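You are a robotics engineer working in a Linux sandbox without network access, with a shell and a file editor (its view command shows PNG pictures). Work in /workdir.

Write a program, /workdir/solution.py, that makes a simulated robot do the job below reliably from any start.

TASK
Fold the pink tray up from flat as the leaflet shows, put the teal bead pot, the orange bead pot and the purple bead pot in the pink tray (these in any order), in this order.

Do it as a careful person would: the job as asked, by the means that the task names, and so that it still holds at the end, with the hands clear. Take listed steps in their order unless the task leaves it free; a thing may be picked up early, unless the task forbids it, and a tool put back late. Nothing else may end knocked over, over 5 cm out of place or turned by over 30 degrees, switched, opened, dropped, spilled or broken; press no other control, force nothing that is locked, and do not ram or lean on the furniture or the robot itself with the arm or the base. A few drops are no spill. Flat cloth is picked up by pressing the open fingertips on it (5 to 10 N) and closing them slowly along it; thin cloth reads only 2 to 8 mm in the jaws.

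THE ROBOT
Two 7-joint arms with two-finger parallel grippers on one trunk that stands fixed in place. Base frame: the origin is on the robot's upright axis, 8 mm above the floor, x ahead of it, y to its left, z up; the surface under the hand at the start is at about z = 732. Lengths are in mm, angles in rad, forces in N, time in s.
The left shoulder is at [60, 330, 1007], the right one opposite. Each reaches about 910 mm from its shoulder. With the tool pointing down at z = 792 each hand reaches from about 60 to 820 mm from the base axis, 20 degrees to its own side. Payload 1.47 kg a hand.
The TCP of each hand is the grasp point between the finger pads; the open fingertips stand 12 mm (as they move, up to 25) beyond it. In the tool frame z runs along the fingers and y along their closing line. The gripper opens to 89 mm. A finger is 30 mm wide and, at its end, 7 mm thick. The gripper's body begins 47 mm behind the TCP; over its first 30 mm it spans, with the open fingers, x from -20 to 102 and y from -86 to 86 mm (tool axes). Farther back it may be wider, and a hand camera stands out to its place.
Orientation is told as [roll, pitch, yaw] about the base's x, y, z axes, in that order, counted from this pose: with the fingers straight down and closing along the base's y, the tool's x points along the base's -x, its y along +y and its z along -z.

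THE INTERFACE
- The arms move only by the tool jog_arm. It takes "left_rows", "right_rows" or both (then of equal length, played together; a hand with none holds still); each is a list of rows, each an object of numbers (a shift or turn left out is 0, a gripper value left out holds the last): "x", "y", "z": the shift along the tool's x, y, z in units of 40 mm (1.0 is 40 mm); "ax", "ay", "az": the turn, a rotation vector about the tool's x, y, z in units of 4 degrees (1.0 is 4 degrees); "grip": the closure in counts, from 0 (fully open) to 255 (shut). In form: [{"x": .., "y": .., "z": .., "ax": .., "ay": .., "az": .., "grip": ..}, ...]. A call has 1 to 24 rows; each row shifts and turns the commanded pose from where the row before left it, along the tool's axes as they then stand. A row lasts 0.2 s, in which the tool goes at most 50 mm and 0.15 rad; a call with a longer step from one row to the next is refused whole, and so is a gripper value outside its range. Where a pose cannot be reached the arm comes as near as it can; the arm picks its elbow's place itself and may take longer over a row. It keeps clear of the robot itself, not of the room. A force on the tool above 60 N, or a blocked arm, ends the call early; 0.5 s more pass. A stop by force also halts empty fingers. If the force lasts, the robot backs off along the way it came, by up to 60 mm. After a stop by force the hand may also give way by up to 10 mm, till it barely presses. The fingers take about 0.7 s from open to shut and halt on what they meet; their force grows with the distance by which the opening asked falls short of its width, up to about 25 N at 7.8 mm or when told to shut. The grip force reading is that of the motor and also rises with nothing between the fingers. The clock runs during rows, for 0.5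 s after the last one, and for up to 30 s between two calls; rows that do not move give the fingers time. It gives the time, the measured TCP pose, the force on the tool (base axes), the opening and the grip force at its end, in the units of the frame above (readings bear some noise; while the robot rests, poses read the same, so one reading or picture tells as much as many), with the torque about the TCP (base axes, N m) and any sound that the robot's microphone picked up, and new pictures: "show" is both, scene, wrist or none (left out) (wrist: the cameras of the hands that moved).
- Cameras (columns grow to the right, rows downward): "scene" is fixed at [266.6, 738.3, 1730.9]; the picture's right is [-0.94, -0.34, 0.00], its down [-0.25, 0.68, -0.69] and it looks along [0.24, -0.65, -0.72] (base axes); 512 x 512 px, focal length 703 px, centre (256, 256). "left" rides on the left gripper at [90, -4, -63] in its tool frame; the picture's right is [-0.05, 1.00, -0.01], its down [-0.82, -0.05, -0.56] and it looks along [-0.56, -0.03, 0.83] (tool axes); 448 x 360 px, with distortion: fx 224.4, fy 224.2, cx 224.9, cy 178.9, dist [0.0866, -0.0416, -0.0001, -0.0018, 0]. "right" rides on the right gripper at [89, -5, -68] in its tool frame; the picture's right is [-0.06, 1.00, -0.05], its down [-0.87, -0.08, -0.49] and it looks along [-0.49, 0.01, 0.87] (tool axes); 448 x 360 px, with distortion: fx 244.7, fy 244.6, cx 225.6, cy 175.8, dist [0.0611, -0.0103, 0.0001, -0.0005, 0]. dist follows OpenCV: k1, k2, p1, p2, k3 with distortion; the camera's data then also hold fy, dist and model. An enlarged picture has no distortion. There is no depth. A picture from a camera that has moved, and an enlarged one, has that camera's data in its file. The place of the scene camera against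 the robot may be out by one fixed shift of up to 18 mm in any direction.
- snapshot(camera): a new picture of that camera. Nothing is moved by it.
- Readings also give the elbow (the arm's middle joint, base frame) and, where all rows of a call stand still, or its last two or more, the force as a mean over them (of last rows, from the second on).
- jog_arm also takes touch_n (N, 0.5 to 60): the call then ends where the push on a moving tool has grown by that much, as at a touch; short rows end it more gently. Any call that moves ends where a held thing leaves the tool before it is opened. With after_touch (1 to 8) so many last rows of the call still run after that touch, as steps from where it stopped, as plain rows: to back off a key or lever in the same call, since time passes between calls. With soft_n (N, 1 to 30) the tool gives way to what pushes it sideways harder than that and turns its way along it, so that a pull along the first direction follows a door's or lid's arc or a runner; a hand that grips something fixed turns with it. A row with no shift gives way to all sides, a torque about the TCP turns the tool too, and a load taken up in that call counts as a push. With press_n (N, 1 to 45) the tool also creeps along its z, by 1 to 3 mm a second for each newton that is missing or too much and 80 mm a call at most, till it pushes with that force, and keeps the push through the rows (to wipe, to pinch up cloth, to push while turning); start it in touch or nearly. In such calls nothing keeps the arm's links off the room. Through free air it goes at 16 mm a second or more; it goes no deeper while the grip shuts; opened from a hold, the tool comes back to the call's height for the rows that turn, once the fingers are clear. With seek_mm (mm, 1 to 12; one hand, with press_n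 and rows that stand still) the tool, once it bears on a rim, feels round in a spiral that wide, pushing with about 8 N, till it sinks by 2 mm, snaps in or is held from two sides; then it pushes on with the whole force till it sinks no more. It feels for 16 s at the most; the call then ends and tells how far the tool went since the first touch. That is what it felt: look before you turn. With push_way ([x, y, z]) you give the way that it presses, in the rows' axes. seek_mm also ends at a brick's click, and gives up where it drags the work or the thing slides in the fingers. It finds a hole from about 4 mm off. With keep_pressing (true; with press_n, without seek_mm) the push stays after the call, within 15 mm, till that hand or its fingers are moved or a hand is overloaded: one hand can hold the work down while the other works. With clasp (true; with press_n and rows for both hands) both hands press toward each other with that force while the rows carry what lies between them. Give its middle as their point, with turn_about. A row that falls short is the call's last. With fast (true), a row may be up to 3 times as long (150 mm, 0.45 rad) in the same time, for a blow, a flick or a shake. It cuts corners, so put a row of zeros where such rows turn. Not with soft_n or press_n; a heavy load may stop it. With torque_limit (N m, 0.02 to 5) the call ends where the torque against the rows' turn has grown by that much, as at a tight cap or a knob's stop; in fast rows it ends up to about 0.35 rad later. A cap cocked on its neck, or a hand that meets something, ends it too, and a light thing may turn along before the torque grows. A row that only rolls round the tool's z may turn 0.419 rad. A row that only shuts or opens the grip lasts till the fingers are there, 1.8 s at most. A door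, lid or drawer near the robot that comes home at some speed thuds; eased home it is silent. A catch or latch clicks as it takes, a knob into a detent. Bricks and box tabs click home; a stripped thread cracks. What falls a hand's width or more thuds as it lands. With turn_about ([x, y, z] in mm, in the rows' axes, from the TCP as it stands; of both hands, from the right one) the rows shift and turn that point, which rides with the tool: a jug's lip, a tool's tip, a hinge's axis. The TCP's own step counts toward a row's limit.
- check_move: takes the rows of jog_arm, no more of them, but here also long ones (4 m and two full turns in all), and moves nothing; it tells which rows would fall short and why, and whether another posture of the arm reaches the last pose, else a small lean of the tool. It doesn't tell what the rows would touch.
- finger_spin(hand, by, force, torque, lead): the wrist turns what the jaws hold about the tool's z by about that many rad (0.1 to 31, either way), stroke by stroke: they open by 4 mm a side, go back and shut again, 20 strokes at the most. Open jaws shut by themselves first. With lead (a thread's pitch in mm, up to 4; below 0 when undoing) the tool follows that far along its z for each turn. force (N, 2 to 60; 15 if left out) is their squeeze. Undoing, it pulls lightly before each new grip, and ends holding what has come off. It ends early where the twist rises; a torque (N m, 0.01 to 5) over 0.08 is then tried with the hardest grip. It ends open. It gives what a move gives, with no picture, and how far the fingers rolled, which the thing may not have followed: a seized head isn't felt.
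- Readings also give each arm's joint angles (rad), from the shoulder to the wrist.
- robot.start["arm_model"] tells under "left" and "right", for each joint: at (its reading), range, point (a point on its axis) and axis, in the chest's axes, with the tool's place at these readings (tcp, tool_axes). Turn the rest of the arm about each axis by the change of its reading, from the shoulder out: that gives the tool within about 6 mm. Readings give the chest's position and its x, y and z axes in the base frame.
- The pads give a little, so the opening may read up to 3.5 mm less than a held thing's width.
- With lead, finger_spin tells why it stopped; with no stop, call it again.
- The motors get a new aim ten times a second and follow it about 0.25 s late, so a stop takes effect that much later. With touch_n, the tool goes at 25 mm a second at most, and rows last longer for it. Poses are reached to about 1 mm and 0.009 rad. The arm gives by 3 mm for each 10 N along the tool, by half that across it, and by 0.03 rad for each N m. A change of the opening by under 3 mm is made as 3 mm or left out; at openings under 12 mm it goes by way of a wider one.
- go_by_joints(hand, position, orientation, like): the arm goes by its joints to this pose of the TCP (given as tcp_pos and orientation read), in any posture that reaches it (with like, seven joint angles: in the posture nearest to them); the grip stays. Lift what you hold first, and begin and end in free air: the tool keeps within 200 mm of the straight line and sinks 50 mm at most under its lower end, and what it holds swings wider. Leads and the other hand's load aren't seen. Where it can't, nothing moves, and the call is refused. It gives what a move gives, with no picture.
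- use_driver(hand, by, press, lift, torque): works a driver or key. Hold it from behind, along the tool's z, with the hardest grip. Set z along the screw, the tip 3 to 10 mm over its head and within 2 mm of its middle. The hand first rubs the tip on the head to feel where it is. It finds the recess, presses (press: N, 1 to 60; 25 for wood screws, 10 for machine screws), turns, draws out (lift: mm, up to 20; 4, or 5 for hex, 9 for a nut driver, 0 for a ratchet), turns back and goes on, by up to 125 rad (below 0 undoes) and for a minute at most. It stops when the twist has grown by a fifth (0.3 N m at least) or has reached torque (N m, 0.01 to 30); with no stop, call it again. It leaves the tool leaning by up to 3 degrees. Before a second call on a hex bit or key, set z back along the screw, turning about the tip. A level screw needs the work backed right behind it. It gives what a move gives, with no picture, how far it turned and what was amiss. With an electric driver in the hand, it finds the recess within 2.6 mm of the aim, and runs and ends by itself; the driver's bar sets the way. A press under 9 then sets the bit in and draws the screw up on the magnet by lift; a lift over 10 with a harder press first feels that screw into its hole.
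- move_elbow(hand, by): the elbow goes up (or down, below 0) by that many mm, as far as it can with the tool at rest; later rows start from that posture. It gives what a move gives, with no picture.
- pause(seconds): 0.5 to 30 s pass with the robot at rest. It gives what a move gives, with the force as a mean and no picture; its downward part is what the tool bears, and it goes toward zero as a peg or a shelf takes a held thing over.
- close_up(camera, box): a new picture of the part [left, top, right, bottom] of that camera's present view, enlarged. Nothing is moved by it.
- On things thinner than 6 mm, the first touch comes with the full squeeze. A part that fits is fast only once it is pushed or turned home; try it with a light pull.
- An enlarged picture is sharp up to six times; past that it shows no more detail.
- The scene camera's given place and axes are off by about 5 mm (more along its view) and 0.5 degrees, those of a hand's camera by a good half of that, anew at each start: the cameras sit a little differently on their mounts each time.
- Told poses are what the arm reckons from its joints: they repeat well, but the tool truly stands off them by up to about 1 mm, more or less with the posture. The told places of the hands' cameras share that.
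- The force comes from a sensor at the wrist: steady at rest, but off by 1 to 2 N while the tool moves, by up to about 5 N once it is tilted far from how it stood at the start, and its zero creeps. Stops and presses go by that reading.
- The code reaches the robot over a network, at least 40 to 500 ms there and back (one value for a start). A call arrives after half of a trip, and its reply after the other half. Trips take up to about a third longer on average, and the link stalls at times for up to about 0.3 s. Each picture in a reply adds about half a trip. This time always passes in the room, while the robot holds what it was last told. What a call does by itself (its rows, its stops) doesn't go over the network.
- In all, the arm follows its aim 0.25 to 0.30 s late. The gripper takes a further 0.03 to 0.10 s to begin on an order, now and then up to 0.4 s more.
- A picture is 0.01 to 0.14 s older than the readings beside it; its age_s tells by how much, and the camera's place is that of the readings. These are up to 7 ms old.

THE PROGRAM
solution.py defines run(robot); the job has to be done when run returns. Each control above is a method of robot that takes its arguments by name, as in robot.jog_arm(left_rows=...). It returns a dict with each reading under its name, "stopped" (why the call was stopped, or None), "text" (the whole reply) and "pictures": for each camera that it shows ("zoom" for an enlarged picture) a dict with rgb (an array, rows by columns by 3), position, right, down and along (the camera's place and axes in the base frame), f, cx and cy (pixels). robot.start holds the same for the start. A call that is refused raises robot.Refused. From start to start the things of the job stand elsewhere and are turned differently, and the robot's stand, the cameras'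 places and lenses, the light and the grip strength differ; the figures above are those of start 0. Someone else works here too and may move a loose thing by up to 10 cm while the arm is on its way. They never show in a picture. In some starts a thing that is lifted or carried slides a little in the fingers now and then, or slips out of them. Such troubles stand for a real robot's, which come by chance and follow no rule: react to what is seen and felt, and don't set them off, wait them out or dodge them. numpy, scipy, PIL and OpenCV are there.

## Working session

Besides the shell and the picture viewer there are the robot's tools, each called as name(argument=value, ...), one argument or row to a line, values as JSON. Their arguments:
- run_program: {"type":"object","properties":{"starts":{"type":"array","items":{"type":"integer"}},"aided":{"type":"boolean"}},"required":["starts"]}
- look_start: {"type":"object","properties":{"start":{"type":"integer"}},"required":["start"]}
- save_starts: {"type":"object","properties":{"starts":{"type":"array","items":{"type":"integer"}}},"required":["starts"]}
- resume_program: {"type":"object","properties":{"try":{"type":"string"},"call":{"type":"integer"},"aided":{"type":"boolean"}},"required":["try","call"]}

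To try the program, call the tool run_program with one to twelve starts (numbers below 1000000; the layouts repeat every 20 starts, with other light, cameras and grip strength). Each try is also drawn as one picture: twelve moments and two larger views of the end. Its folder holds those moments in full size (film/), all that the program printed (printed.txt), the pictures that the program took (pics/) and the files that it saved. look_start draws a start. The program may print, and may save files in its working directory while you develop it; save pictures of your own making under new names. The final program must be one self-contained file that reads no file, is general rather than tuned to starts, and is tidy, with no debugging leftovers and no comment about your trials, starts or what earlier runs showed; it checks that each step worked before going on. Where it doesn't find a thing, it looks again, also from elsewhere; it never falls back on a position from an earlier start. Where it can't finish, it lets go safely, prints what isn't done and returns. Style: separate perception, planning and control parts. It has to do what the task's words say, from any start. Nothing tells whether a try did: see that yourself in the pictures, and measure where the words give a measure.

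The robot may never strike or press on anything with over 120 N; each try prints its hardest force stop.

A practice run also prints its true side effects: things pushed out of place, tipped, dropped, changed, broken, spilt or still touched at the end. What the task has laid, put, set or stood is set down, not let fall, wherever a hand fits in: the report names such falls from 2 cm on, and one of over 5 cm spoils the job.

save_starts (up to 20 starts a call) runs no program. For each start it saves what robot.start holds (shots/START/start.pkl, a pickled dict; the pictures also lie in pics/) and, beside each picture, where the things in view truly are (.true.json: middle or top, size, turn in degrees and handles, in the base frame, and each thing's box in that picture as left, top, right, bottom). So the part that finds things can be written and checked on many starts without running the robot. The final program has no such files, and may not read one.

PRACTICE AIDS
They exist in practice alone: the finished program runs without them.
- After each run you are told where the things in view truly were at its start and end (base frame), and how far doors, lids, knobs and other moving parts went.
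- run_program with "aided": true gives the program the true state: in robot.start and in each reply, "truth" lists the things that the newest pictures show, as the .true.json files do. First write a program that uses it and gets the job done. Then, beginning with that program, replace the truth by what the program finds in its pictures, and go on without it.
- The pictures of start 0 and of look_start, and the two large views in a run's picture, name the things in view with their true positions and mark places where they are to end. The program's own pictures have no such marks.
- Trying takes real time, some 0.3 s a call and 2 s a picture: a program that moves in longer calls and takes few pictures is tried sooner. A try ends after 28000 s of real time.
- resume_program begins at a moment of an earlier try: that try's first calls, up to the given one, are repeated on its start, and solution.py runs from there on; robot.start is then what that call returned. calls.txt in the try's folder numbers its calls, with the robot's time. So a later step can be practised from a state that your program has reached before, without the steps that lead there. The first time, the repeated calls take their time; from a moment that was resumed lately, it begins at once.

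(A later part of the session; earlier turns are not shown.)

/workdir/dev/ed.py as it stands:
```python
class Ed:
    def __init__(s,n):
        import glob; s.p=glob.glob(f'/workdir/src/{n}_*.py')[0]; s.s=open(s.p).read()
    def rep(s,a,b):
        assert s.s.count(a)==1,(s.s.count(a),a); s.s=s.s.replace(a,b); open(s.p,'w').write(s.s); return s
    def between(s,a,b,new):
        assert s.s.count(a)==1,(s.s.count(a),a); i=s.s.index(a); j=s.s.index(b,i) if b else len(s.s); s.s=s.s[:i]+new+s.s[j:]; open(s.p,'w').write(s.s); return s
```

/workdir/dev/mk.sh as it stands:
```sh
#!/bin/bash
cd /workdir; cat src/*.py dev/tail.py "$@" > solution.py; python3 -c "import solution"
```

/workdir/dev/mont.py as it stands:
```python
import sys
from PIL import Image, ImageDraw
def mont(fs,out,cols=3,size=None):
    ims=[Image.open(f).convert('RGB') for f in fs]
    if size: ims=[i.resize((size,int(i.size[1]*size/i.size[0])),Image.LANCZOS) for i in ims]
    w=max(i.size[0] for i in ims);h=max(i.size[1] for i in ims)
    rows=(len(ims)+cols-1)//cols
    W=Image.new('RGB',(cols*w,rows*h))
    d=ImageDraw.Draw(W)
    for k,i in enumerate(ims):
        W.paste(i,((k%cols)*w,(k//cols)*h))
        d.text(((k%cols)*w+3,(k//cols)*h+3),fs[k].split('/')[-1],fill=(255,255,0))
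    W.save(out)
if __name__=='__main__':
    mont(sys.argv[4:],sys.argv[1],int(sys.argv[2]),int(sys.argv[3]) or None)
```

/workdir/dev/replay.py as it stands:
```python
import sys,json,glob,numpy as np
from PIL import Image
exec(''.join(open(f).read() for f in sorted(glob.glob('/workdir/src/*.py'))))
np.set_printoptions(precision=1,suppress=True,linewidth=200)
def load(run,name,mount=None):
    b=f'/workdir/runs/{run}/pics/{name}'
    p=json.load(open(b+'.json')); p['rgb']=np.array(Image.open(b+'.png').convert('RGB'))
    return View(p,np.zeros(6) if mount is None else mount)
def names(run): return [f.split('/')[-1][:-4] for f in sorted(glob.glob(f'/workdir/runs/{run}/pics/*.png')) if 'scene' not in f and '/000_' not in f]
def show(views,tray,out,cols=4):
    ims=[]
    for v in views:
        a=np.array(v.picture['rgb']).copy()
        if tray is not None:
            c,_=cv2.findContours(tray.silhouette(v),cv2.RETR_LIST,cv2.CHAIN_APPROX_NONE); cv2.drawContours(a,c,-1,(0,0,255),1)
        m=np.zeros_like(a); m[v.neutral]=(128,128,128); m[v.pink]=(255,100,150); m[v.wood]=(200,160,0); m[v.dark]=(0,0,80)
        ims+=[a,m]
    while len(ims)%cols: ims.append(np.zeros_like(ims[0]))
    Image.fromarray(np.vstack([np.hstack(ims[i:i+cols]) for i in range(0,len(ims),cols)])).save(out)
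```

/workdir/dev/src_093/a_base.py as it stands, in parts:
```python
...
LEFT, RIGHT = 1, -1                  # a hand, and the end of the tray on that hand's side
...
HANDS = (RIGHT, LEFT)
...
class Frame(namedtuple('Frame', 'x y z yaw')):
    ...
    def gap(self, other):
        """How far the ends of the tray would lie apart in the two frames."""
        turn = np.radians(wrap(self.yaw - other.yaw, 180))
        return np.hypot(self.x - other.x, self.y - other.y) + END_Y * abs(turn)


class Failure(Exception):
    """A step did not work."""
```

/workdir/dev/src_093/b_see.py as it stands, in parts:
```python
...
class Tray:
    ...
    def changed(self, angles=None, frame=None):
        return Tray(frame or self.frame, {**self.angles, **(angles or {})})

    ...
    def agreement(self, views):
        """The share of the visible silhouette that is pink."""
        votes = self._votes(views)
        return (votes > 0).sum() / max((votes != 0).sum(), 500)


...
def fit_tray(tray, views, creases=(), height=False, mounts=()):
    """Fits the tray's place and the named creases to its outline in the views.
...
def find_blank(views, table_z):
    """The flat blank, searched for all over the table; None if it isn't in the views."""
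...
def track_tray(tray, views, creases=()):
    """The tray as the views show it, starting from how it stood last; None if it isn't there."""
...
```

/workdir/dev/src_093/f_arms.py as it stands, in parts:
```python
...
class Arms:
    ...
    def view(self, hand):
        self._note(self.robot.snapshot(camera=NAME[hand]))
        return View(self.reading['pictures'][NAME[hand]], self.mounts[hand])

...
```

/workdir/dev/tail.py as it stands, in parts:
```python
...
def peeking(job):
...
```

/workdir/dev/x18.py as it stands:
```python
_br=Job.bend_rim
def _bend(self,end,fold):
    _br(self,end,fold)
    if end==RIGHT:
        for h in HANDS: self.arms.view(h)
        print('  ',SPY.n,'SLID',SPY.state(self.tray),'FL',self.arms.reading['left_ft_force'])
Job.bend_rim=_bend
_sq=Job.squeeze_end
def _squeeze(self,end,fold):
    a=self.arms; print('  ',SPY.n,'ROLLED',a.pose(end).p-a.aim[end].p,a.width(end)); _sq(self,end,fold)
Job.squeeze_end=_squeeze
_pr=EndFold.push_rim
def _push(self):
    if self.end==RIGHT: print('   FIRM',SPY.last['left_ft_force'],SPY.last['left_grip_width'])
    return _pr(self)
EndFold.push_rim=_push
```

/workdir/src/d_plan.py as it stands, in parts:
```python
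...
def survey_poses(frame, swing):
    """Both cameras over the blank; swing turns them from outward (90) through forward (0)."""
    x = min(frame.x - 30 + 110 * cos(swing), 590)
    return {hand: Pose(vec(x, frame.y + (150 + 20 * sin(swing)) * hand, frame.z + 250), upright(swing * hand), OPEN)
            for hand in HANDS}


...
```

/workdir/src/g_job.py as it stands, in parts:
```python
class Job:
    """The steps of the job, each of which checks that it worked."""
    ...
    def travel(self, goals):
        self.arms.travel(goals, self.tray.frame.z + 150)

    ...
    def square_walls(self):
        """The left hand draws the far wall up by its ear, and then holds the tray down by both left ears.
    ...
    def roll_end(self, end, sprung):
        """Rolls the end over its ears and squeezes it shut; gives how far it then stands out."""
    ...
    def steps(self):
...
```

View /tmp/a.png

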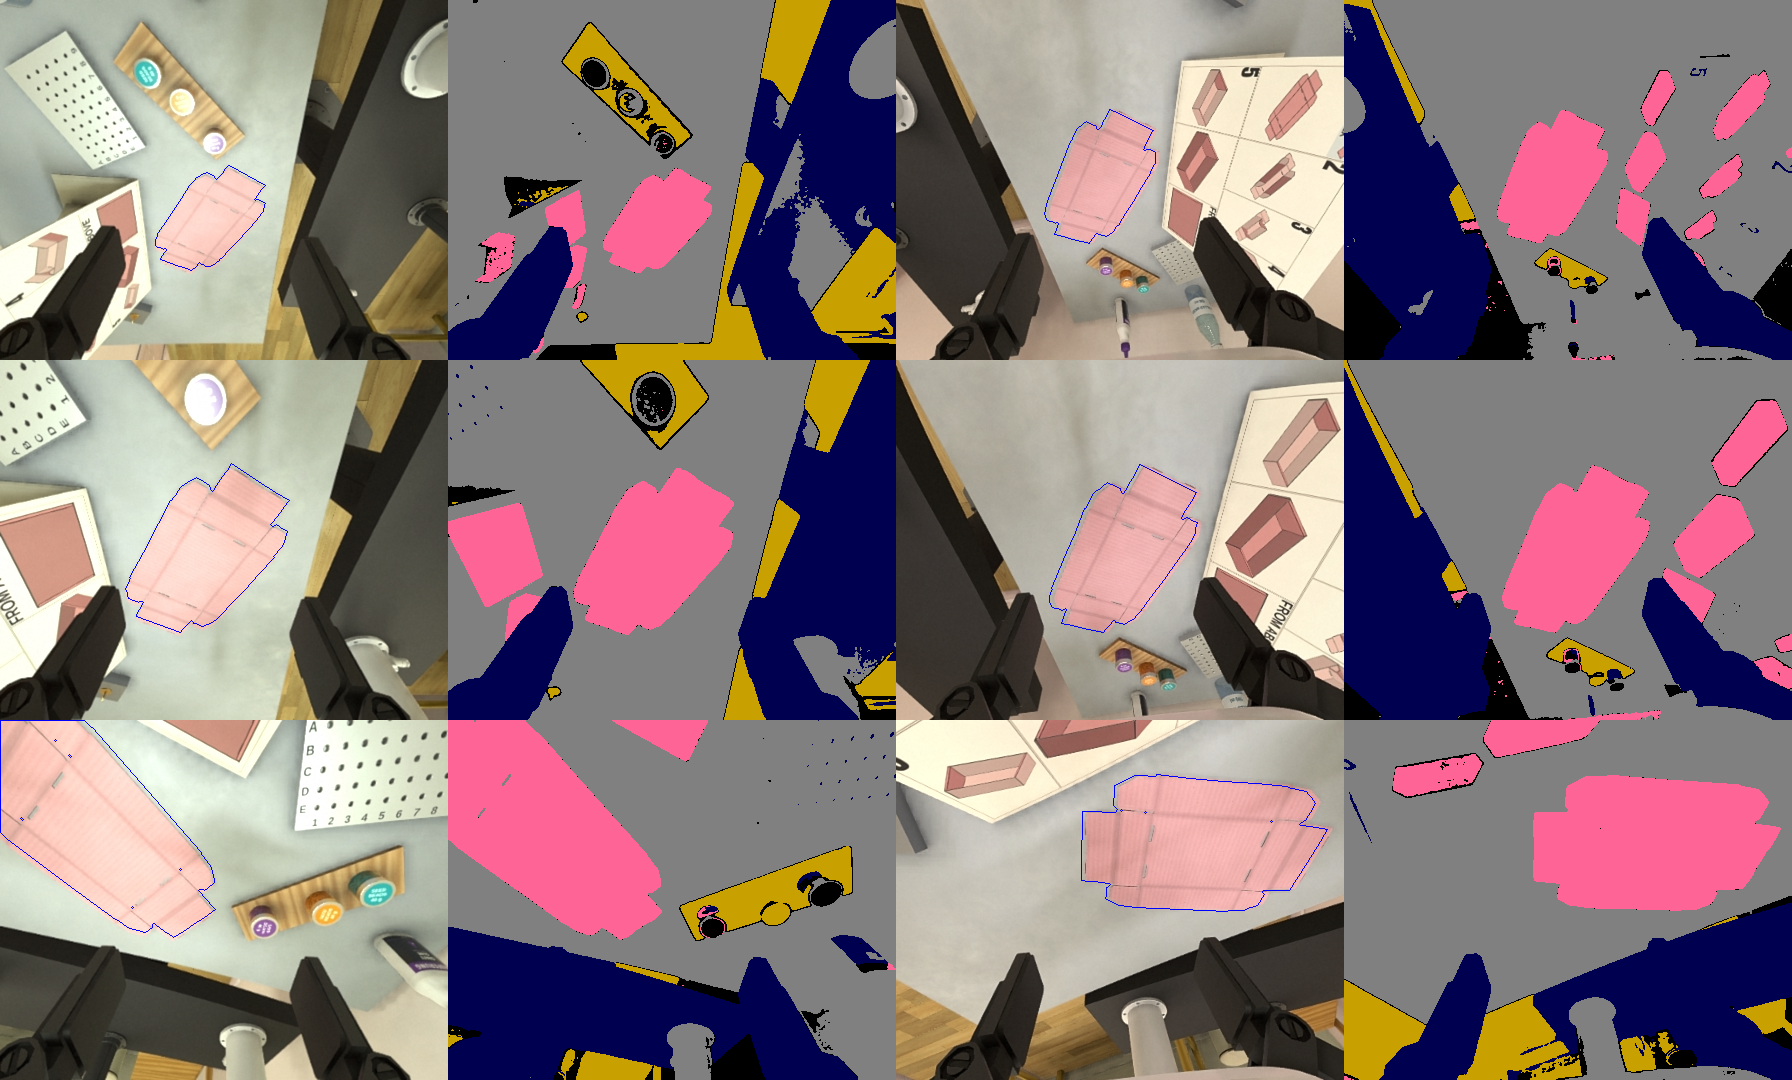

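View /workdir/runs/094_start1031/film.png

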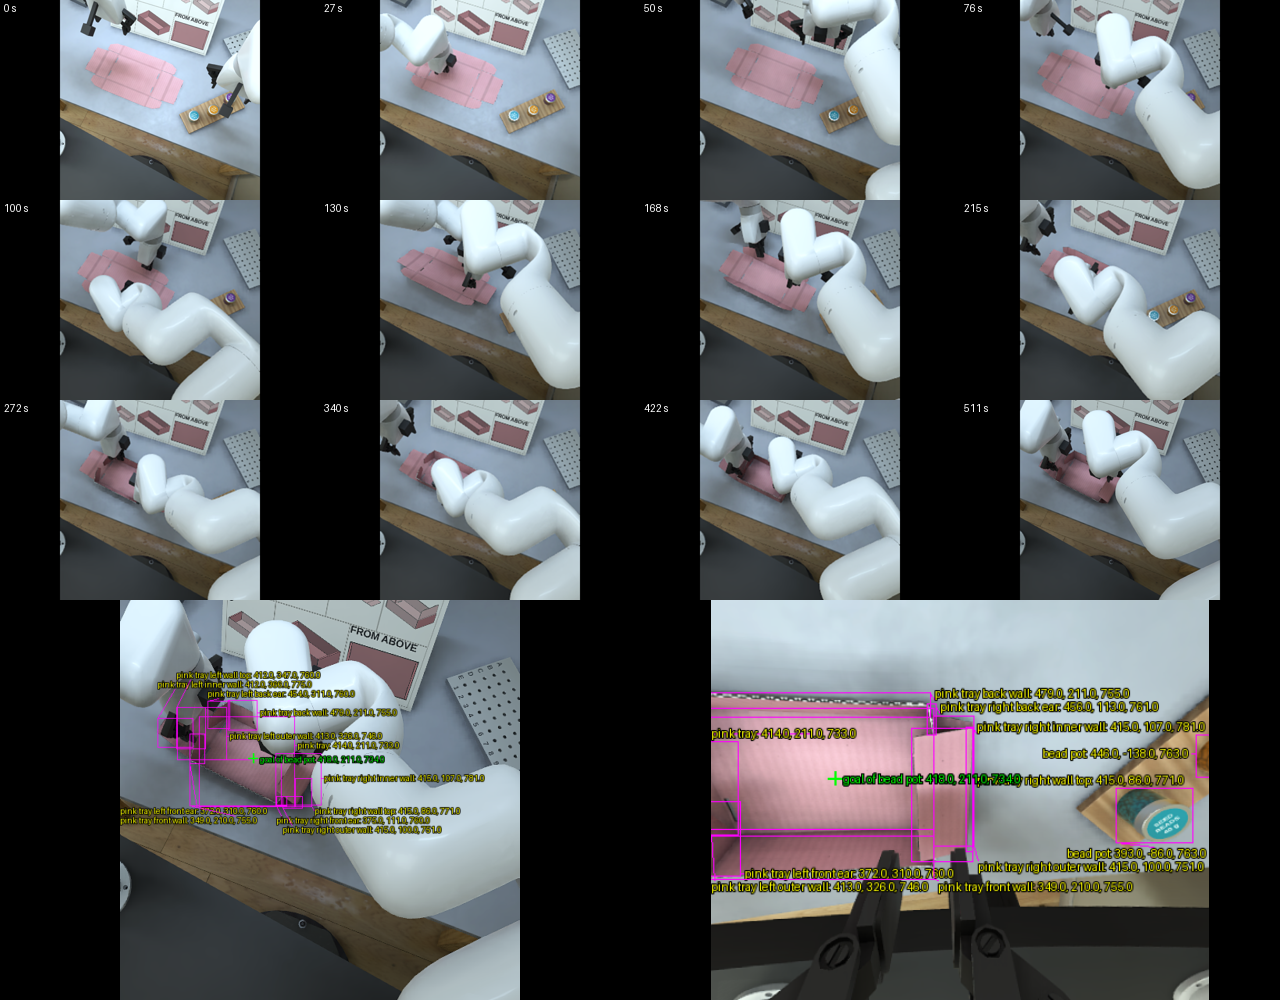

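View /workdir/runs/094_start1136/film.png

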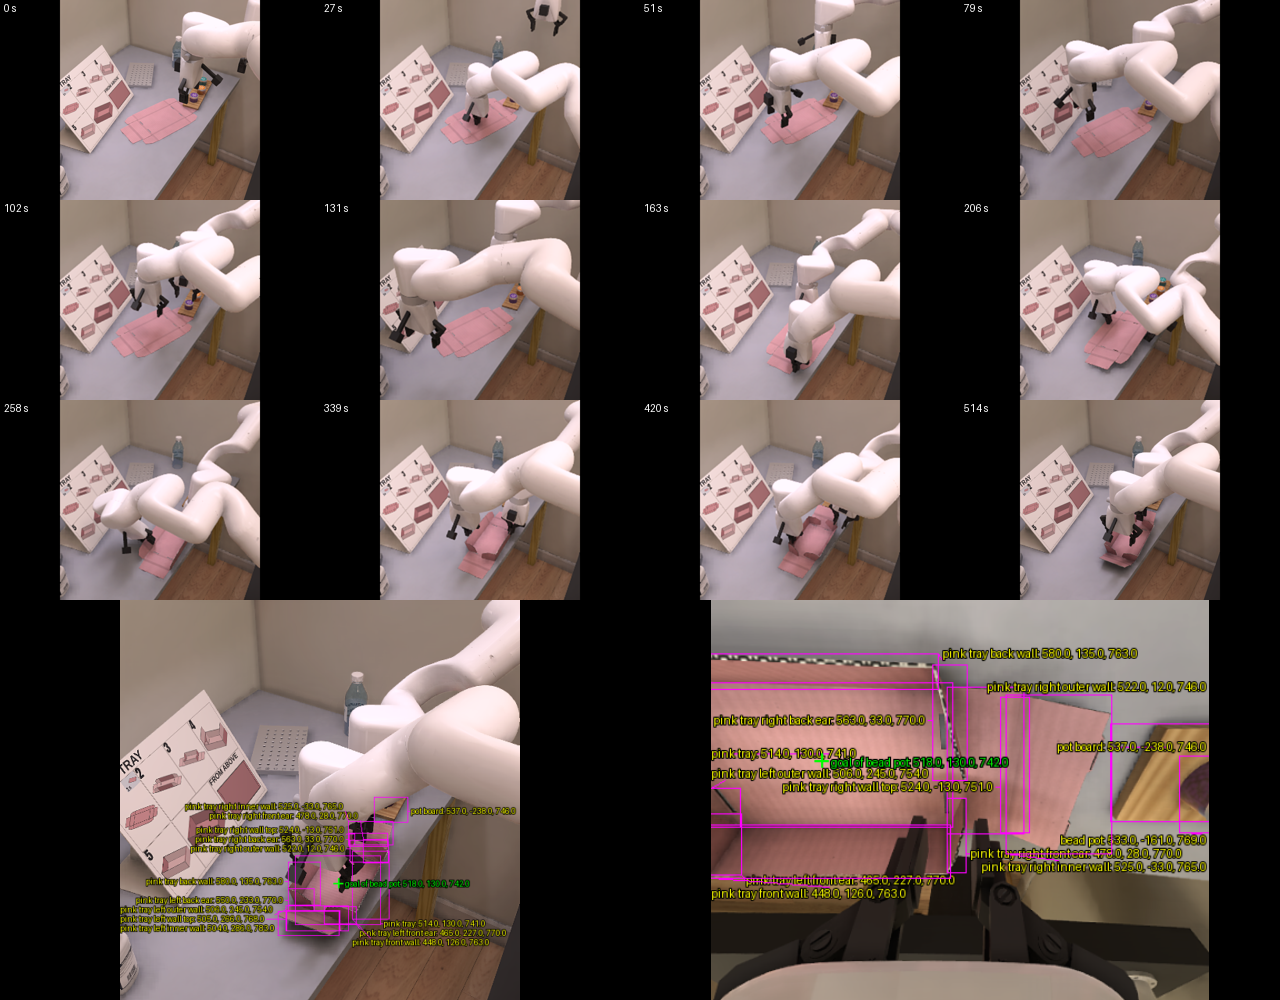

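```bash
cd /workdir && for s in 1031 1136; do echo == $s; ls runs/094_start$s/pics | grep png | tail -16 | tr '\n' ' '; echo; tail -n +195 runs/094_start$s/calls.txt | awk '{printf "%s:%s:%s ", $1,$2,substr($4,1,3)}'; echo; done
```

```text
== 1031
176_left.png 178_left.png 192_right.png 204_right.png 206_right.png 219_right.png 221_right.png 235_left.png 247_left.png 249_left.png 263_right.png 265_right.png 287_right.png 301_right.png 315_right.png 329_right.png 
195:336.0:go_ 196:337.5:jog 197:338.6:jog 198:340.3:jog 199:340.4:sna 200:341.6:jog 201:346.8:go_ 202:347.9:jog 203:350.0:jog 204:355.3:jog 205:358.6:jog 206:364.1:jog 207:365.4:jog 208:370.7:go_ 209:372.1:jog 210:372.3:sna 211:373.9:jog 212:374.1:sna 213:375.8:jog 214:376.8:go_ 215:377.9:jog 216:379.2:jog 217:381.9:jog 218:384.8:jog 219:385.9:jog 220:387.0:jog 221:388.2:jog 222:389.4:jog 223:390.5:go_ 224:392.0:jog 225:392.1:sna 226:393.2:jog 227:393.4:sna 228:394.5:jog 229:397.8:go_ 230:399.4:jog 231:404.9:jog 232:407.6:jog 233:410.7:jog 234:413.1:jog 235:414.0:jog 236:416.5:jog 237:421.7:jog 238:423.2:jog 239:424.7:jog 240:426.0:jog 241:427.5:jog 242:428.4:jog 243:429.7:jog 244:431.6:jog 245:433.1:jog 246:436.2:jog 247:436.4:sna 248:437.9:jog 249:443.0:jog 250:446.1:jog 251:447.6:jog 252:448.6:jog 253:449.9:jog 254:451.4:jog 255:452.3:jog 256:453.6:jog 257:455.1:jog 258:456.6:jog 259:459.7:jog 260:459.9:sna 261:461.4:jog 262:466.5:jog 263:469.6:jog 264:471.0:jog 265:472.1:jog 266:473.4:jog 267:474.9:jog 268:475.8:jog 269:477.1:jog 270:478.6:jog 271:480.1:jog 272:483.2:jog 273:483.4:sna 274:484.3:jog 275:489.4:jog 276:492.5:jog 277:494.0:jog 278:495.5:jog 279:496.8:jog 280:498.3:jog 281:499.2:jog 282:500.5:jog 283:502.0:jog 284:503.5:jog 285:506.6:jog 286:506.7:sna 287:508.1:jog 288:510.1:jog 289:511.2:jog 
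== 1136
222_left.png 224_right.png 228_right.png 235_left.png 247_left.png 249_left.png 263_right.png 274_right.png 276_right.png 288_right.png 290_right.png 304_left.png 316_left.png 318_left.png 332_right.png 334_right.png 
195:315.6:jog 196:316.6:jog 197:317.6:jog 198:319.2:jog 199:319.3:sna 200:321.0:jog 201:326.4:jog 202:328.8:jog 203:330.2:jog 204:335.6:jog 205:337.8:jog 206:339.0:jog 207:340.0:go_ 208:341.4:jog 209:341.4:sna 210:342.5:jog 211:342.5:sna 212:343.5:jog 213:345.7:go_ 214:347.2:jog 215:349.0:jog 216:350.2:jog 217:351.2:jog 218:352.4:jog 219:353.5:jog 220:354.7:go_ 221:356.0:jog 222:358.4:jog 223:359.2:jog 224:359.3:sna 225:360.9:jog 226:366.3:jog 227:368.5:jog 228:369.9:jog 229:375.4:jog 230:377.6:jog 231:378.7:jog 232:380.5:go_ 233:381.8:jog 234:381.9:sna 235:382.9:jog 236:383.0:sna 237:384.0:jog 238:389.3:go_ 239:390.3:jog 240:393.1:jog 241:398.3:jog 242:401.6:jog 243:407.0:jog 244:408.3:jog 245:413.6:go_ 246:415.0:jog 247:415.1:sna 248:416.1:jog 249:416.1:sna 250:417.4:jog 251:418.6:go_ 252:419.8:jog 253:422.0:jog 254:423.2:jog 255:424.4:jog 256:425.6:jog 257:426.6:jog 258:427.9:go_ 259:429.3:jog 260:430.3:jog 261:431.1:jog 262:431.2:sna 263:432.2:jog 264:437.4:go_ 265:438.9:jog 266:440.9:jog 267:446.1:jog 268:449.3:jog 269:454.8:jog 270:456.0:jog 271:461.2:go_ 272:462.0:jog 273:462.1:sna 274:463.6:jog 275:463.6:sna 276:465.2:jog 277:466.1:go_ 278:467.1:jog 279:468.3:jog 280:470.9:jog 281:473.7:jog 282:474.7:jog 283:475.7:jog 284:476.9:jog 285:478.0:jog 286:479.9:go_ 287:482.0:jog 288:482.1:sna 289:483.1:jog 290:483.1:sna 291:484.1:jog 292:487.3:go_ 293:488.3:jog 294:493.7:jog 295:495.8:jog 296:498.8:jog 297:500.6:jog 298:502.8:jog 299:507.4:jog 300:509.1:jog 301:509.9:jog 302:511.7:jog 303:512.7:jog 304:513.8:jog 
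```

```bash
cd /workdir && P=runs/094_start1031/pics; python dev/mont.py /tmp/a.png 3 0 $P/263_right.png $P/265_right.png $P/287_right.png $P/301_right.png $P/315_right.png $P/329_right.png; P=runs/094_start1136/pics; python dev/mont.py /tmp/b.png 3 0 $P/276_right.png $P/288_right.png $P/290_right.png $P/318_left.png $P/332_right.png $P/334_right.png; ls $P | grep png | tr '\n' ' '
```

```text
000_left.png 000_right.png 000_scene.png 008_right.png 009_left.png 014_left.png 024_right.png 025_left.png 031_right.png 032_left.png 038_right.png 039_left.png 045_right.png 046_left.png 063_right.png 064_left.png 073_right.png 077_right.png 097_right.png 098_left.png 106_right.png 110_right.png 116_right.png 117_left.png 137_right.png 138_left.png 144_left.png 145_right.png 165_right.png 184_left.png 200_right.png 221_right.png 222_left.png 224_right.png 228_right.png 235_left.png 247_left.png 249_left.png 263_right.png 274_right.png 276_right.png 288_right.png 290_right.png 304_left.png 316_left.png 318_left.png 332_right.png 334_right.png 
```

View /tmp/a.png

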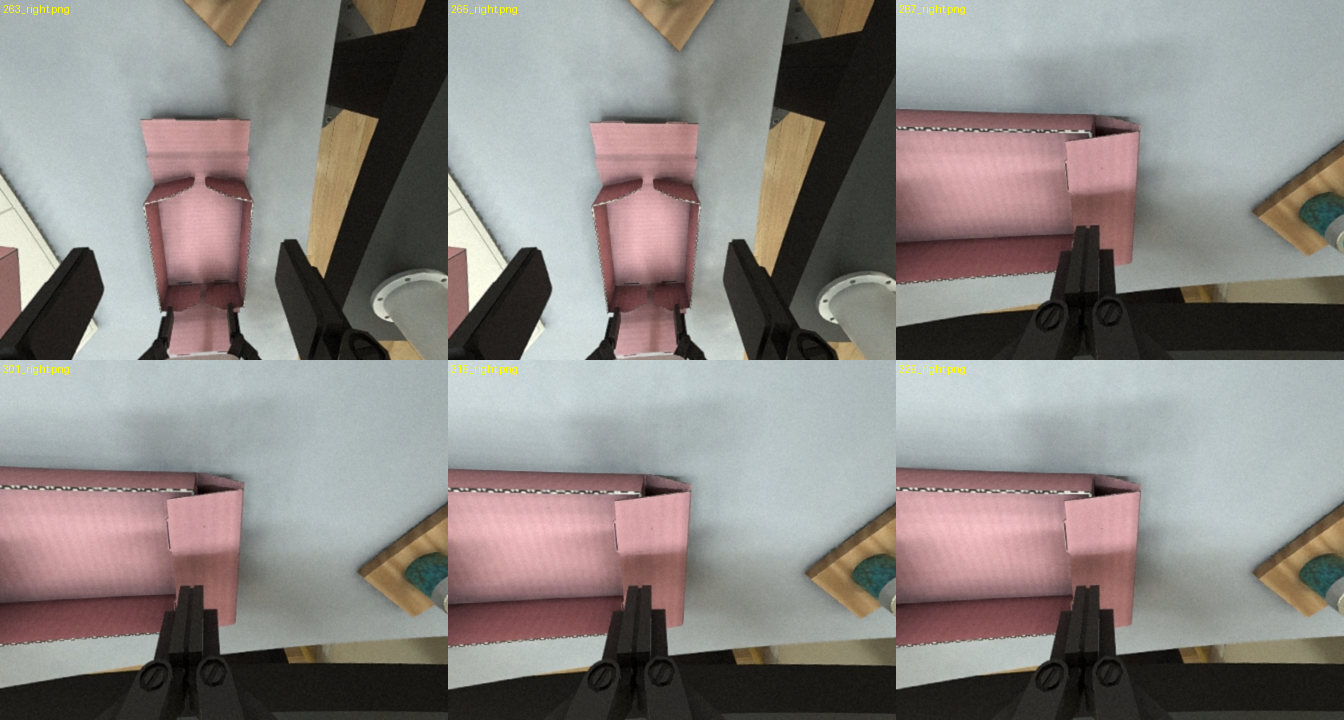

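View /tmp/b.png

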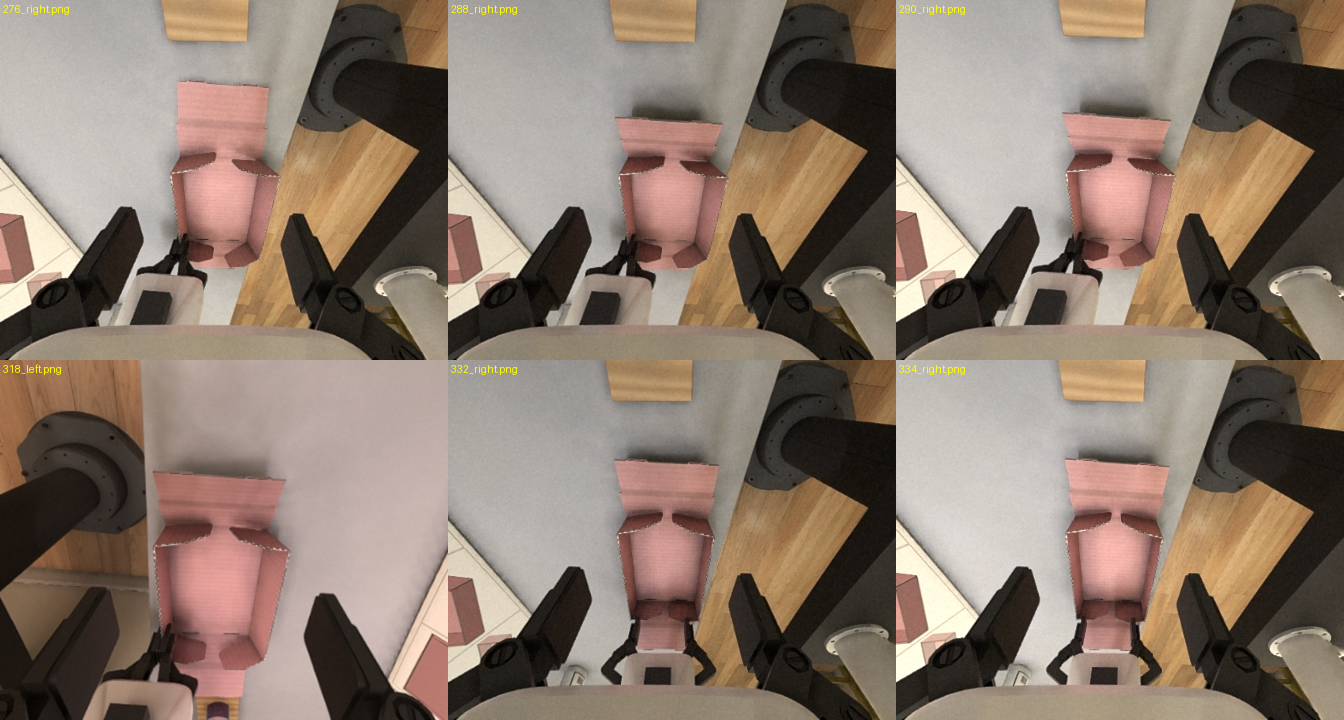

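```bash
cd /workdir && cat > dev/r2.py <<'E'
from replay import *
import os
from multiprocessing import Pool
Z={1010:745,1031:733,1052:746,1073:735,1094:744,1115:734,1136:741,1157:749,1178:737,1199:748}
def one(s):
    R=f'094_start{s}'; N=names(R)
    t=find_blank([load(R,n) for n in N[:2]],735.)
    i=[k for k in range(2,len(N)) if 'right' in N[k]][0]
    t=t.changed(frame=t.frame._replace(z=Z[s]-0.75))
    M={'right':np.zeros(6),'left':np.zeros(6)}
    v=[load(R,n,M[n.split('_')[1]]) for n in N[i:i+6]]
    a,b=(track_tray(t,p) for p in (v[:2],v[-2:]))
    o=f'{s} before {a.frame.gap(b.frame):.1f}'
    c=b
    for k in range(2):
        c=fit_tray(c,v,mounts=list(M.values()))
        a,b=(track_tray(c,p) for p in (v[:2],v[-2:]))
        o+=f'\n   after {a.frame.gap(b.frame):.1f} '+str(np.array([track_tray(c,[x]).frame.gap(c.frame) for x in v]))+f" {np.array(c.frame)} {M['right']} {M['left']}"
    return o
with Pool(4) as p: print(*p.map(one,Z),sep='\n')
E
cd dev && time python r2.py
```

```text
1010 before 2.7
   after 0.4 [0.8 0.3 0.3 0.4 0.4 0.1] [531.9  40.6 744.2 -19.7] [-2.2  1.8  3.9  0.3 -0.1 -0.2] [-0.3  0.1 -0.4  0.   0.3 -0.2]
   after 0.4 [0.8 0.3 0.3 0.4 0.4 0.2] [531.9  40.6 744.2 -19.7] [-2.2  1.8  3.9  0.3 -0.1 -0.2] [-0.3  0.1 -0.4  0.   0.3 -0.2]
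1031 before 7.7
   after 0.9 [0.2 0.7 0.4 0.3 0.9 0.1] [445.4 197.9 732.2   5.1] [ 1.6  1.9 -2.4 -0.1 -0.4 -0. ] [ 0.1 -0.7  2.6 -0.4  0.3  0. ]
   after 0.9 [0.2 0.7 0.4 0.3 0.9 0.2] [445.4 197.9 732.2   5.1] [ 1.6  1.9 -2.4 -0.1 -0.4 -0. ] [ 0.1 -0.7  2.6 -0.4  0.3  0. ]
1052 before 4.7
   after 0.3 [0.3 0.4 0.1 0.5 0.4 0.2] [492.3 142.  745.3  16.5] [-2.1  1.7 -2.3  0.   0.2 -0. ] [-2.2  0.2 -2.6 -0.2  0.3  0.3]
   after 0.3 [0.3 0.4 0.1 0.5 0.4 0.2] [492.2 142.  745.3  16.5] [-2.1  1.7 -2.4  0.   0.2 -0. ] [-2.2  0.2 -2.6 -0.2  0.3  0.3]
1073 before 9.2
   after 0.4 [0.2 0.  0.1 0.5 0.7 0.2] [529.8 107.6 734.3 -16.2] [-4.2 -1.2  2.3 -0.3  0.2 -0. ] [-1.8  0.2  3.2 -0.1  0.2  0.1]
   after 0.4 [0.2 0.1 0.1 0.5 0.6 0.2] [529.9 107.6 734.3 -16.2] [-4.2 -1.2  2.3 -0.3  0.2 -0. ] [-1.8  0.1  3.2 -0.1  0.2  0.1]
1094 before 3.7
   after 0.8 [1.1 0.4 0.7 0.2 0.3 0.7] [514.2 107.4 743.3  19.1] [-0.8 -0.3  2.2 -0.1 -0.3  0.5] [-0.7 -1.9 -2.2  0.   0.2  0.2]
   after 0.8 [1.1 0.4 0.7 0.2 0.3 0.6] [514.2 107.4 743.3  19.1] [-0.8 -0.3  2.2 -0.1 -0.3  0.5] [-0.7 -1.9 -2.2  0.   0.2  0.2]
1115 before 4.3
   after 0.1 [0.3 0.1 0.2 0.2 0.3 0.3] [479.3 136.3 733.3 -65.1] [ 0.2 -1.6  1.9 -0.2 -0.  -0.1] [-1.2 -0.2 -1.4 -0.1  0.2 -0.1]
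   after 0.1 [0.3 0.1 0.2 0.2 0.3 0.3] [479.3 136.3 733.3 -65.1] [ 0.2 -1.6  1.9 -0.2 -0.  -0.1] [-1.2 -0.2 -1.4 -0.1  0.2 -0.1]
1136 before 4.0
   after 0.1 [0.3 0.3 0.3 0.1 0.1 0.2] [614.2  21.5 740.2 -24.8] [-1.  -1.6 -5.4 -0.2  0.  -0.2] [-1.1 -0.8 -0.9 -0.1  0.1 -0.1]
   after 0.1 [0.3 0.3 0.3 0.1 0.1 0.2] [614.2  21.5 740.3 -24.8] [-1.  -1.6 -5.4 -0.2  0.  -0.2] [-1.1 -0.8 -0.9 -0.1  0.1 -0.1]
1157 before 12.8
   after 0.2 [0.4 0.3 0.3 0.5 0.6 0.2] [453.5 103.1 748.2 -27. ] [ 1.4 -2.4 -1.8 -0.3 -0.1 -0.5] [-3.6  0.5 -4.4  0.   0.6 -0.2]
   after 0.2 [0.4 0.3 0.3 0.5 0.6 0.2] [453.5 103.1 748.2 -27. ] [ 1.4 -2.5 -1.8 -0.3 -0.1 -0.5] [-3.6  0.5 -4.4  0.   0.6 -0.2]
1178 before 6.1
   after 0.6 [0.1 0.6 0.5 0.1 0.5 0.8] [472.8  52.8 736.3  22.4] [-0.2  0.7  2.6 -0.1 -0.1  0.1] [-3.5  0.5 -0.   0.2  0.3  0.3]
   after 0.6 [0.1 0.6 0.5 0.2 0.5 0.8] [472.8  52.8 736.3  22.4] [-0.2  0.7  2.6 -0.1 -0.1  0.1] [-3.5  0.6 -0.   0.2  0.3  0.3]
1199 before 3.5
   after 0.4 [0.5 0.3 0.1 0.3 0.4 0.4] [566.8 122.8 747.3  23. ] [-0.7 -2.9  2.9 -0.3 -0.2  0.1] [ 0.4 -0.6 -1.4 -0.1 -0.1  0.2]
   after 0.4 [0.5 0.3 0.1 0.3 0.4 0.4] [566.8 122.8 747.3  23. ] [-0.7 -2.9  3.  -0.3 -0.2  0.1] [ 0.4 -0.6 -1.4 -0.1 -0.1  0.2]
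real	0m29.839s
user	0m54.710s
sys	0m3.453s
```

```bash
cd /workdir && cat > dev/e29.py <<'E'
from ed import Ed
Ed('b').rep('''    return found if found.agreement(views) > 0.7 else None


''','''    return found if found.agreement(views) > 0.7 else None


def calibrate(blank, views, mounts):
    """Fits the cameras' mounts along with the flat blank; None if no one place of it suits all the views."""
    blank = fit_tray(blank, views, mounts=mounts)
    sightings = [track_tray(blank, [view]) for view in views]
    if all(seen and seen.frame.gap(blank.frame) < 5 for seen in sightings):
        return blank
    for mount in mounts:
        mount[:] = 0
    return None

''')
Ed('g').between('''        for _ in range(3):
            views = []
''','''        self.table = TableMap''','''        for _ in range(4):
            views = []
            for swing in (90, 35, -20):
                self.travel(survey_poses(self.tray.frame, swing))
                views += [self.arms.view(hand) for hand in HANDS]
            self.tray = track_tray(self.tray, views[-2:]) or self.tray
            blank = calibrate(self.tray, views, list(self.arms.mounts.values()))
            if blank:
                break
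        else:
            raise Failure('the flat tray could not be measured')
        self.tray = blank
''')
E
cd dev && python e29.py && cat > x20.py <<'E'
def main(robot):
    job=Job(robot)
    for name,step in job.steps()[:6]: step()
    peeking(job)
    job.square_walls()
    print('AT',SPY.n)
    job.arms.clicks=0
    job.roll_end(RIGHT,False)
E
cd .. && dev/mk.sh dev/x18.py dev/x20.py
```

```text
(no output)
```

run_program(
  starts=[1031,1136],
  aided=true,
)

```text
start 1031: the program ran to its end; ended at 408 s after 241 calls; force stops 0; side effects: gift tray left front ear is still touched; gift tray left back ear is still touched; gift tray right inner is still touched; picture: runs/095_start1031/film.png
truly, at the start (base frame, mm): pink tray middle [445.0, 198.0, 733.0], turned -85.0 degrees; bead pot middle [393.0, -86.0, 763.0], turned -40.0 degrees; pink tray inside top [449.0, 198.0, 734.0], turned -85.0 degrees; bead pot middle [446.0, -138.0, 763.0], turned 85.0 degrees; bead pot middle [517.0, -174.0, 763.0], turned 85.0 degrees; pot board middle [453.0, -138.0, 738.0], turned -127.0 degrees; pink tray left outer wall middle [435.0, 316.0, 733.0], turned to 0.0 degrees (shut 90.0, open 0.0); pink tray back wall middle [527.0, 205.0, 733.0], turned to -0.0 degrees (shut 90.0, open 0.0); pink tray left back ear middle [514.0, 323.0, 733.0], turned to 0.0 degrees (shut 90.0, open 0.0); pink tray left wall top middle [433.0, 342.0, 733.0], turned to -0.0 degrees (shut 90.0, open 0.0); pink tray left inner wall middle [430.0, 366.0, 733.0], turned to -0.0 degrees (shut 90.0, open 0.0); pink tray front wall middle [364.0, 191.0, 733.0], turned to -0.0 degrees (shut 90.0, open 0.0); pink tray left front ear middle [355.0, 309.0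, 733.0], turned to -0.0 degrees (shut 90.0, open 0.0); gift tray leaflet middle [719.0, 204.0, 864.0], turned -82.0 degrees; bottle of distilled water middle [572.0, -363.0, 827.0], turned 2.0 degrees; pink tray right inner wall middle [460.0, 29.0, 733.0], turned to -0.0 degrees (shut 90.0, open 0.0)
truly, at the end (base frame, mm): pink tray middle [415.0, 211.0, 733.0], turned -90.0 degrees; bead pot middle [393.0, -86.0, 763.0], turned -40.0 degrees; pink tray inside top [419.0, 211.0, 734.0], turned -90.0 degrees; pink tray right inner wall middle [415.0, 120.0, 806.0], turned to 4.0 degrees (shut 90.0, open 0.0); pink tray right wall top middle [415.0, 116.0, 781.0], turned to 5.1 degrees (shut 90.0, open 0.0); pink tray left back ear middle [447.0, 303.0, 753.0], turned to 94.1 degrees (shut 90.0, open 0.0); pink tray left outer wall middle [414.0, 326.0, 747.0], turned to 37.2 degrees (shut 90.0, open 0.0); pink tray left wall top middle [414.0, 346.0, 762.0], turned to 1.3 degrees (shut 90.0, open 0.0); pink tray left front ear middle [382.0, 305.0, 753.0], turned to 89.2 degrees (shut 90.0, open 0.0); pink tray left inner wall middle [414.0, 365.0, 778.0], turned to 1.4 degrees (shut 90.0, open 0.0); pink tray right outer wall middle [415.0, 116.0, 756.0], turned to 90.5 degrees (shut 90.0, open 0.0); pink tray right front ear middle [383.0, 118.0, 753.0], turned to 89.9 degrees (shut 90.0, open 0.0); pink tray right back ear middle [448.0, 118.0, 753.0], turned to 89.9 degrees (shut 90.0, open 0.0); pink tray back wall middle [473.0, 212.0, 756.0], turned to 91.8 degrees (shut 90.0, open 0.0); pink tray front wall middle [357.0, 211.0, 756.0], turned to 91.8 degrees (shut 90.0, open 0.0); pot board middle [453.0, -138.0, 738.0], turned -127.0 degrees
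truly, parts that move: pink tray left outer wall turns from 90 (shut) to 0 (open) degrees: 0 at the start, 0 to 39 on the way, 37.2 at the end; pink tray back wall turns from 90 (shut) to 0 (open) degrees: -0 at the start, -0 to 136.3 on the way, 91.8 at the end; pink tray left back ear turns from 90 (shut) to 0 (open) degrees: 0 at the start, -0.3 to 119.5 on the way, 94.1 at the end; pink tray left wall top turns from 90 (shut) to 0 (open) degrees: -0 at the start, -0 to 8 on the way, 1.3 at the end; pink tray left inner wall turns from 90 (shut) to 0 (open) degrees: -0 at the start, -0 to 7.2 on the way, 1.4 at the end; pink tray front wall turns from 90 (shut) to 0 (open) degrees: -0 at the start, -0 to 135.6 on the way, 91.8 at the end; pink tray left front ear turns from 90 (shut) to 0 (open) degrees: -0 at the start, -0.2 to 120.8 on the way, 89.2 at the end; pink tray right inner wall turns from 90 (shut) to 0 (open) degrees: -0 at the start, -0 to 6.5 on the way, 4 at the end

start 1136: the program ran to its end; ended at 492 s after 301 calls; force stops 0; side effects: gift tray left front ear is still touched; gift tray left back ear is still touched; gift tray right inner is still touched; picture: runs/095_start1136/film.png
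truly, at the start (base frame, mm): pink tray middle [614.0, 21.0, 741.0], turned -115.0 degrees; bead pot middle [545.0, -324.0, 769.0], turned -20.0 degrees; pink tray inside top [618.0, 20.0, 742.0], turned -115.0 degrees; bead pot middle [523.0, -244.0, 770.0], turned 79.0 degrees; bead pot middle [531.0, -166.0, 771.0], turned -35.0 degrees; pink tray front wall middle [540.0, 55.0, 741.0], turned to 0.0 degrees (shut 90.0, open 0.0); pink tray left front ear middle [591.0, 163.0, 741.0], turned to 0.0 degrees (shut 90.0, open 0.0); pot board middle [536.0, -242.0, 747.0], turned 4.0 degrees; pink tray right front ear middle [492.0, -53.0, 741.0], turned to -0.0 degrees (shut 90.0, open 0.0); pink tray right inner wall middle [543.0, -132.0, 741.0], turned to 0.1 degrees (shut 90.0, open 0.0); pink tray right wall top middle [554.0, -110.0, 741.0], turned to -0.0 degrees (shut 90.0, open 0.0); pink tray left outer wall middle [664.0, 129.0, 741.0], turned to 0.0 degrees (shut 90.0, open 0.0); pink tray right outer wall middle [564.0, -87.0, 741.0], turned to -0.0 degrees (shut 90.0, open 0.0); pink tray left wall top middle [674.0, 152.0, 741.0], turned to -0.0 degrees (shut 90.0, open 0.0); pink tray left inner wall middle [685.0, 175.0, 741.0], turned to -0.0 degrees (shut 90.0, open 0.0); pink tray back wall middle [688.0, -13.0, 741.0], turned to -0.0 degrees (shut 90.0, open 0.0)
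truly, at the end (base frame, mm): pink tray middle [509.0, 123.0, 741.0], turned -89.0 degrees; pink tray inside top [513.0, 123.0, 742.0], turned -89.0 degrees; bead pot middle [532.0, -162.0, 769.0], turned -35.0 degrees; pink tray right inner wall middle [510.0, 33.0, 814.0], turned to 4.7 degrees (shut 90.0, open 0.0); pink tray right wall top middle [510.0, 28.0, 790.0], turned to 6.1 degrees (shut 90.0, open 0.0); pink tray left back ear middle [540.0, 214.0, 762.0], turned to 96.5 degrees (shut 90.0, open 0.0); pink tray left outer wall middle [507.0, 239.0, 753.0], turned to 31.7 degrees (shut 90.0, open 0.0); pink tray left front ear middle [475.0, 217.0, 762.0], turned to 87.5 degrees (shut 90.0, open 0.0); pink tray left wall top middle [507.0, 260.0, 767.0], turned to 1.3 degrees (shut 90.0, open 0.0); pink tray right outer wall middle [510.0, 28.0, 764.0], turned to 90.5 degrees (shut 90.0, open 0.0); pink tray left inner wall middle [506.0, 281.0, 781.0], turned to 1.4 degrees (shut 90.0, open 0.0); pink tray right back ear middle [543.0, 30.0, 762.0], turned to 90.0 degrees (shut 90.0, open 0.0); pink tray right front ear middle [478.0, 29.0, 762.0], turned to 90.0 degrees (shut 90.0, open 0.0); pink tray back wall middle [567.0, 124.0, 764.0], turned to 91.8 degrees (shut 90.0, open 0.0); pink tray front wall middle [451.0, 122.0, 764.0], turned to 91.0 degrees (shut 90.0, open 0.0); pot board middle [537.0, -239.0, 746.0], turned 5.0 degrees
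truly, parts that move: pink tray front wall turns from 90 (shut) to 0 (open) degrees: 0 at the start, 0 to 135.5 on the way, 91 at the end; pink tray left front ear turns from 90 (shut) to 0 (open) degrees: 0 at the start, -0.1 to 120.9 on the way, 87.5 at the end; pink tray right front ear turns from 90 (shut) to 0 (open) degrees: -0 at the start, -0.1 to 120.1 on the way, 90 at the end; pink tray right inner wall turns from 90 (shut) to 0 (open) degrees: 0.1 at the start, 0 to 6.9 on the way, 4.7 at the end; pink tray right wall top turns from 90 (shut) to 0 (open) degrees: -0 at the start, -0.1 to 7.6 on the way, 6.1 at the end; pink tray left outer wall turns from 90 (shut) to 0 (open) degrees: 0 at the start, 0 to 39.3 on the way, 31.7 at the end; pink tray right outer wall turns from 90 (shut) to 0 (open) degrees: -0 at the start, -0 to 90.5 on the way, 90.5 at the end; pink tray left wall top turns from 90 (shut) to 0 (open) degrees: -0 at the start, -0 to 7.7 on the way, 1.3 at the end
```

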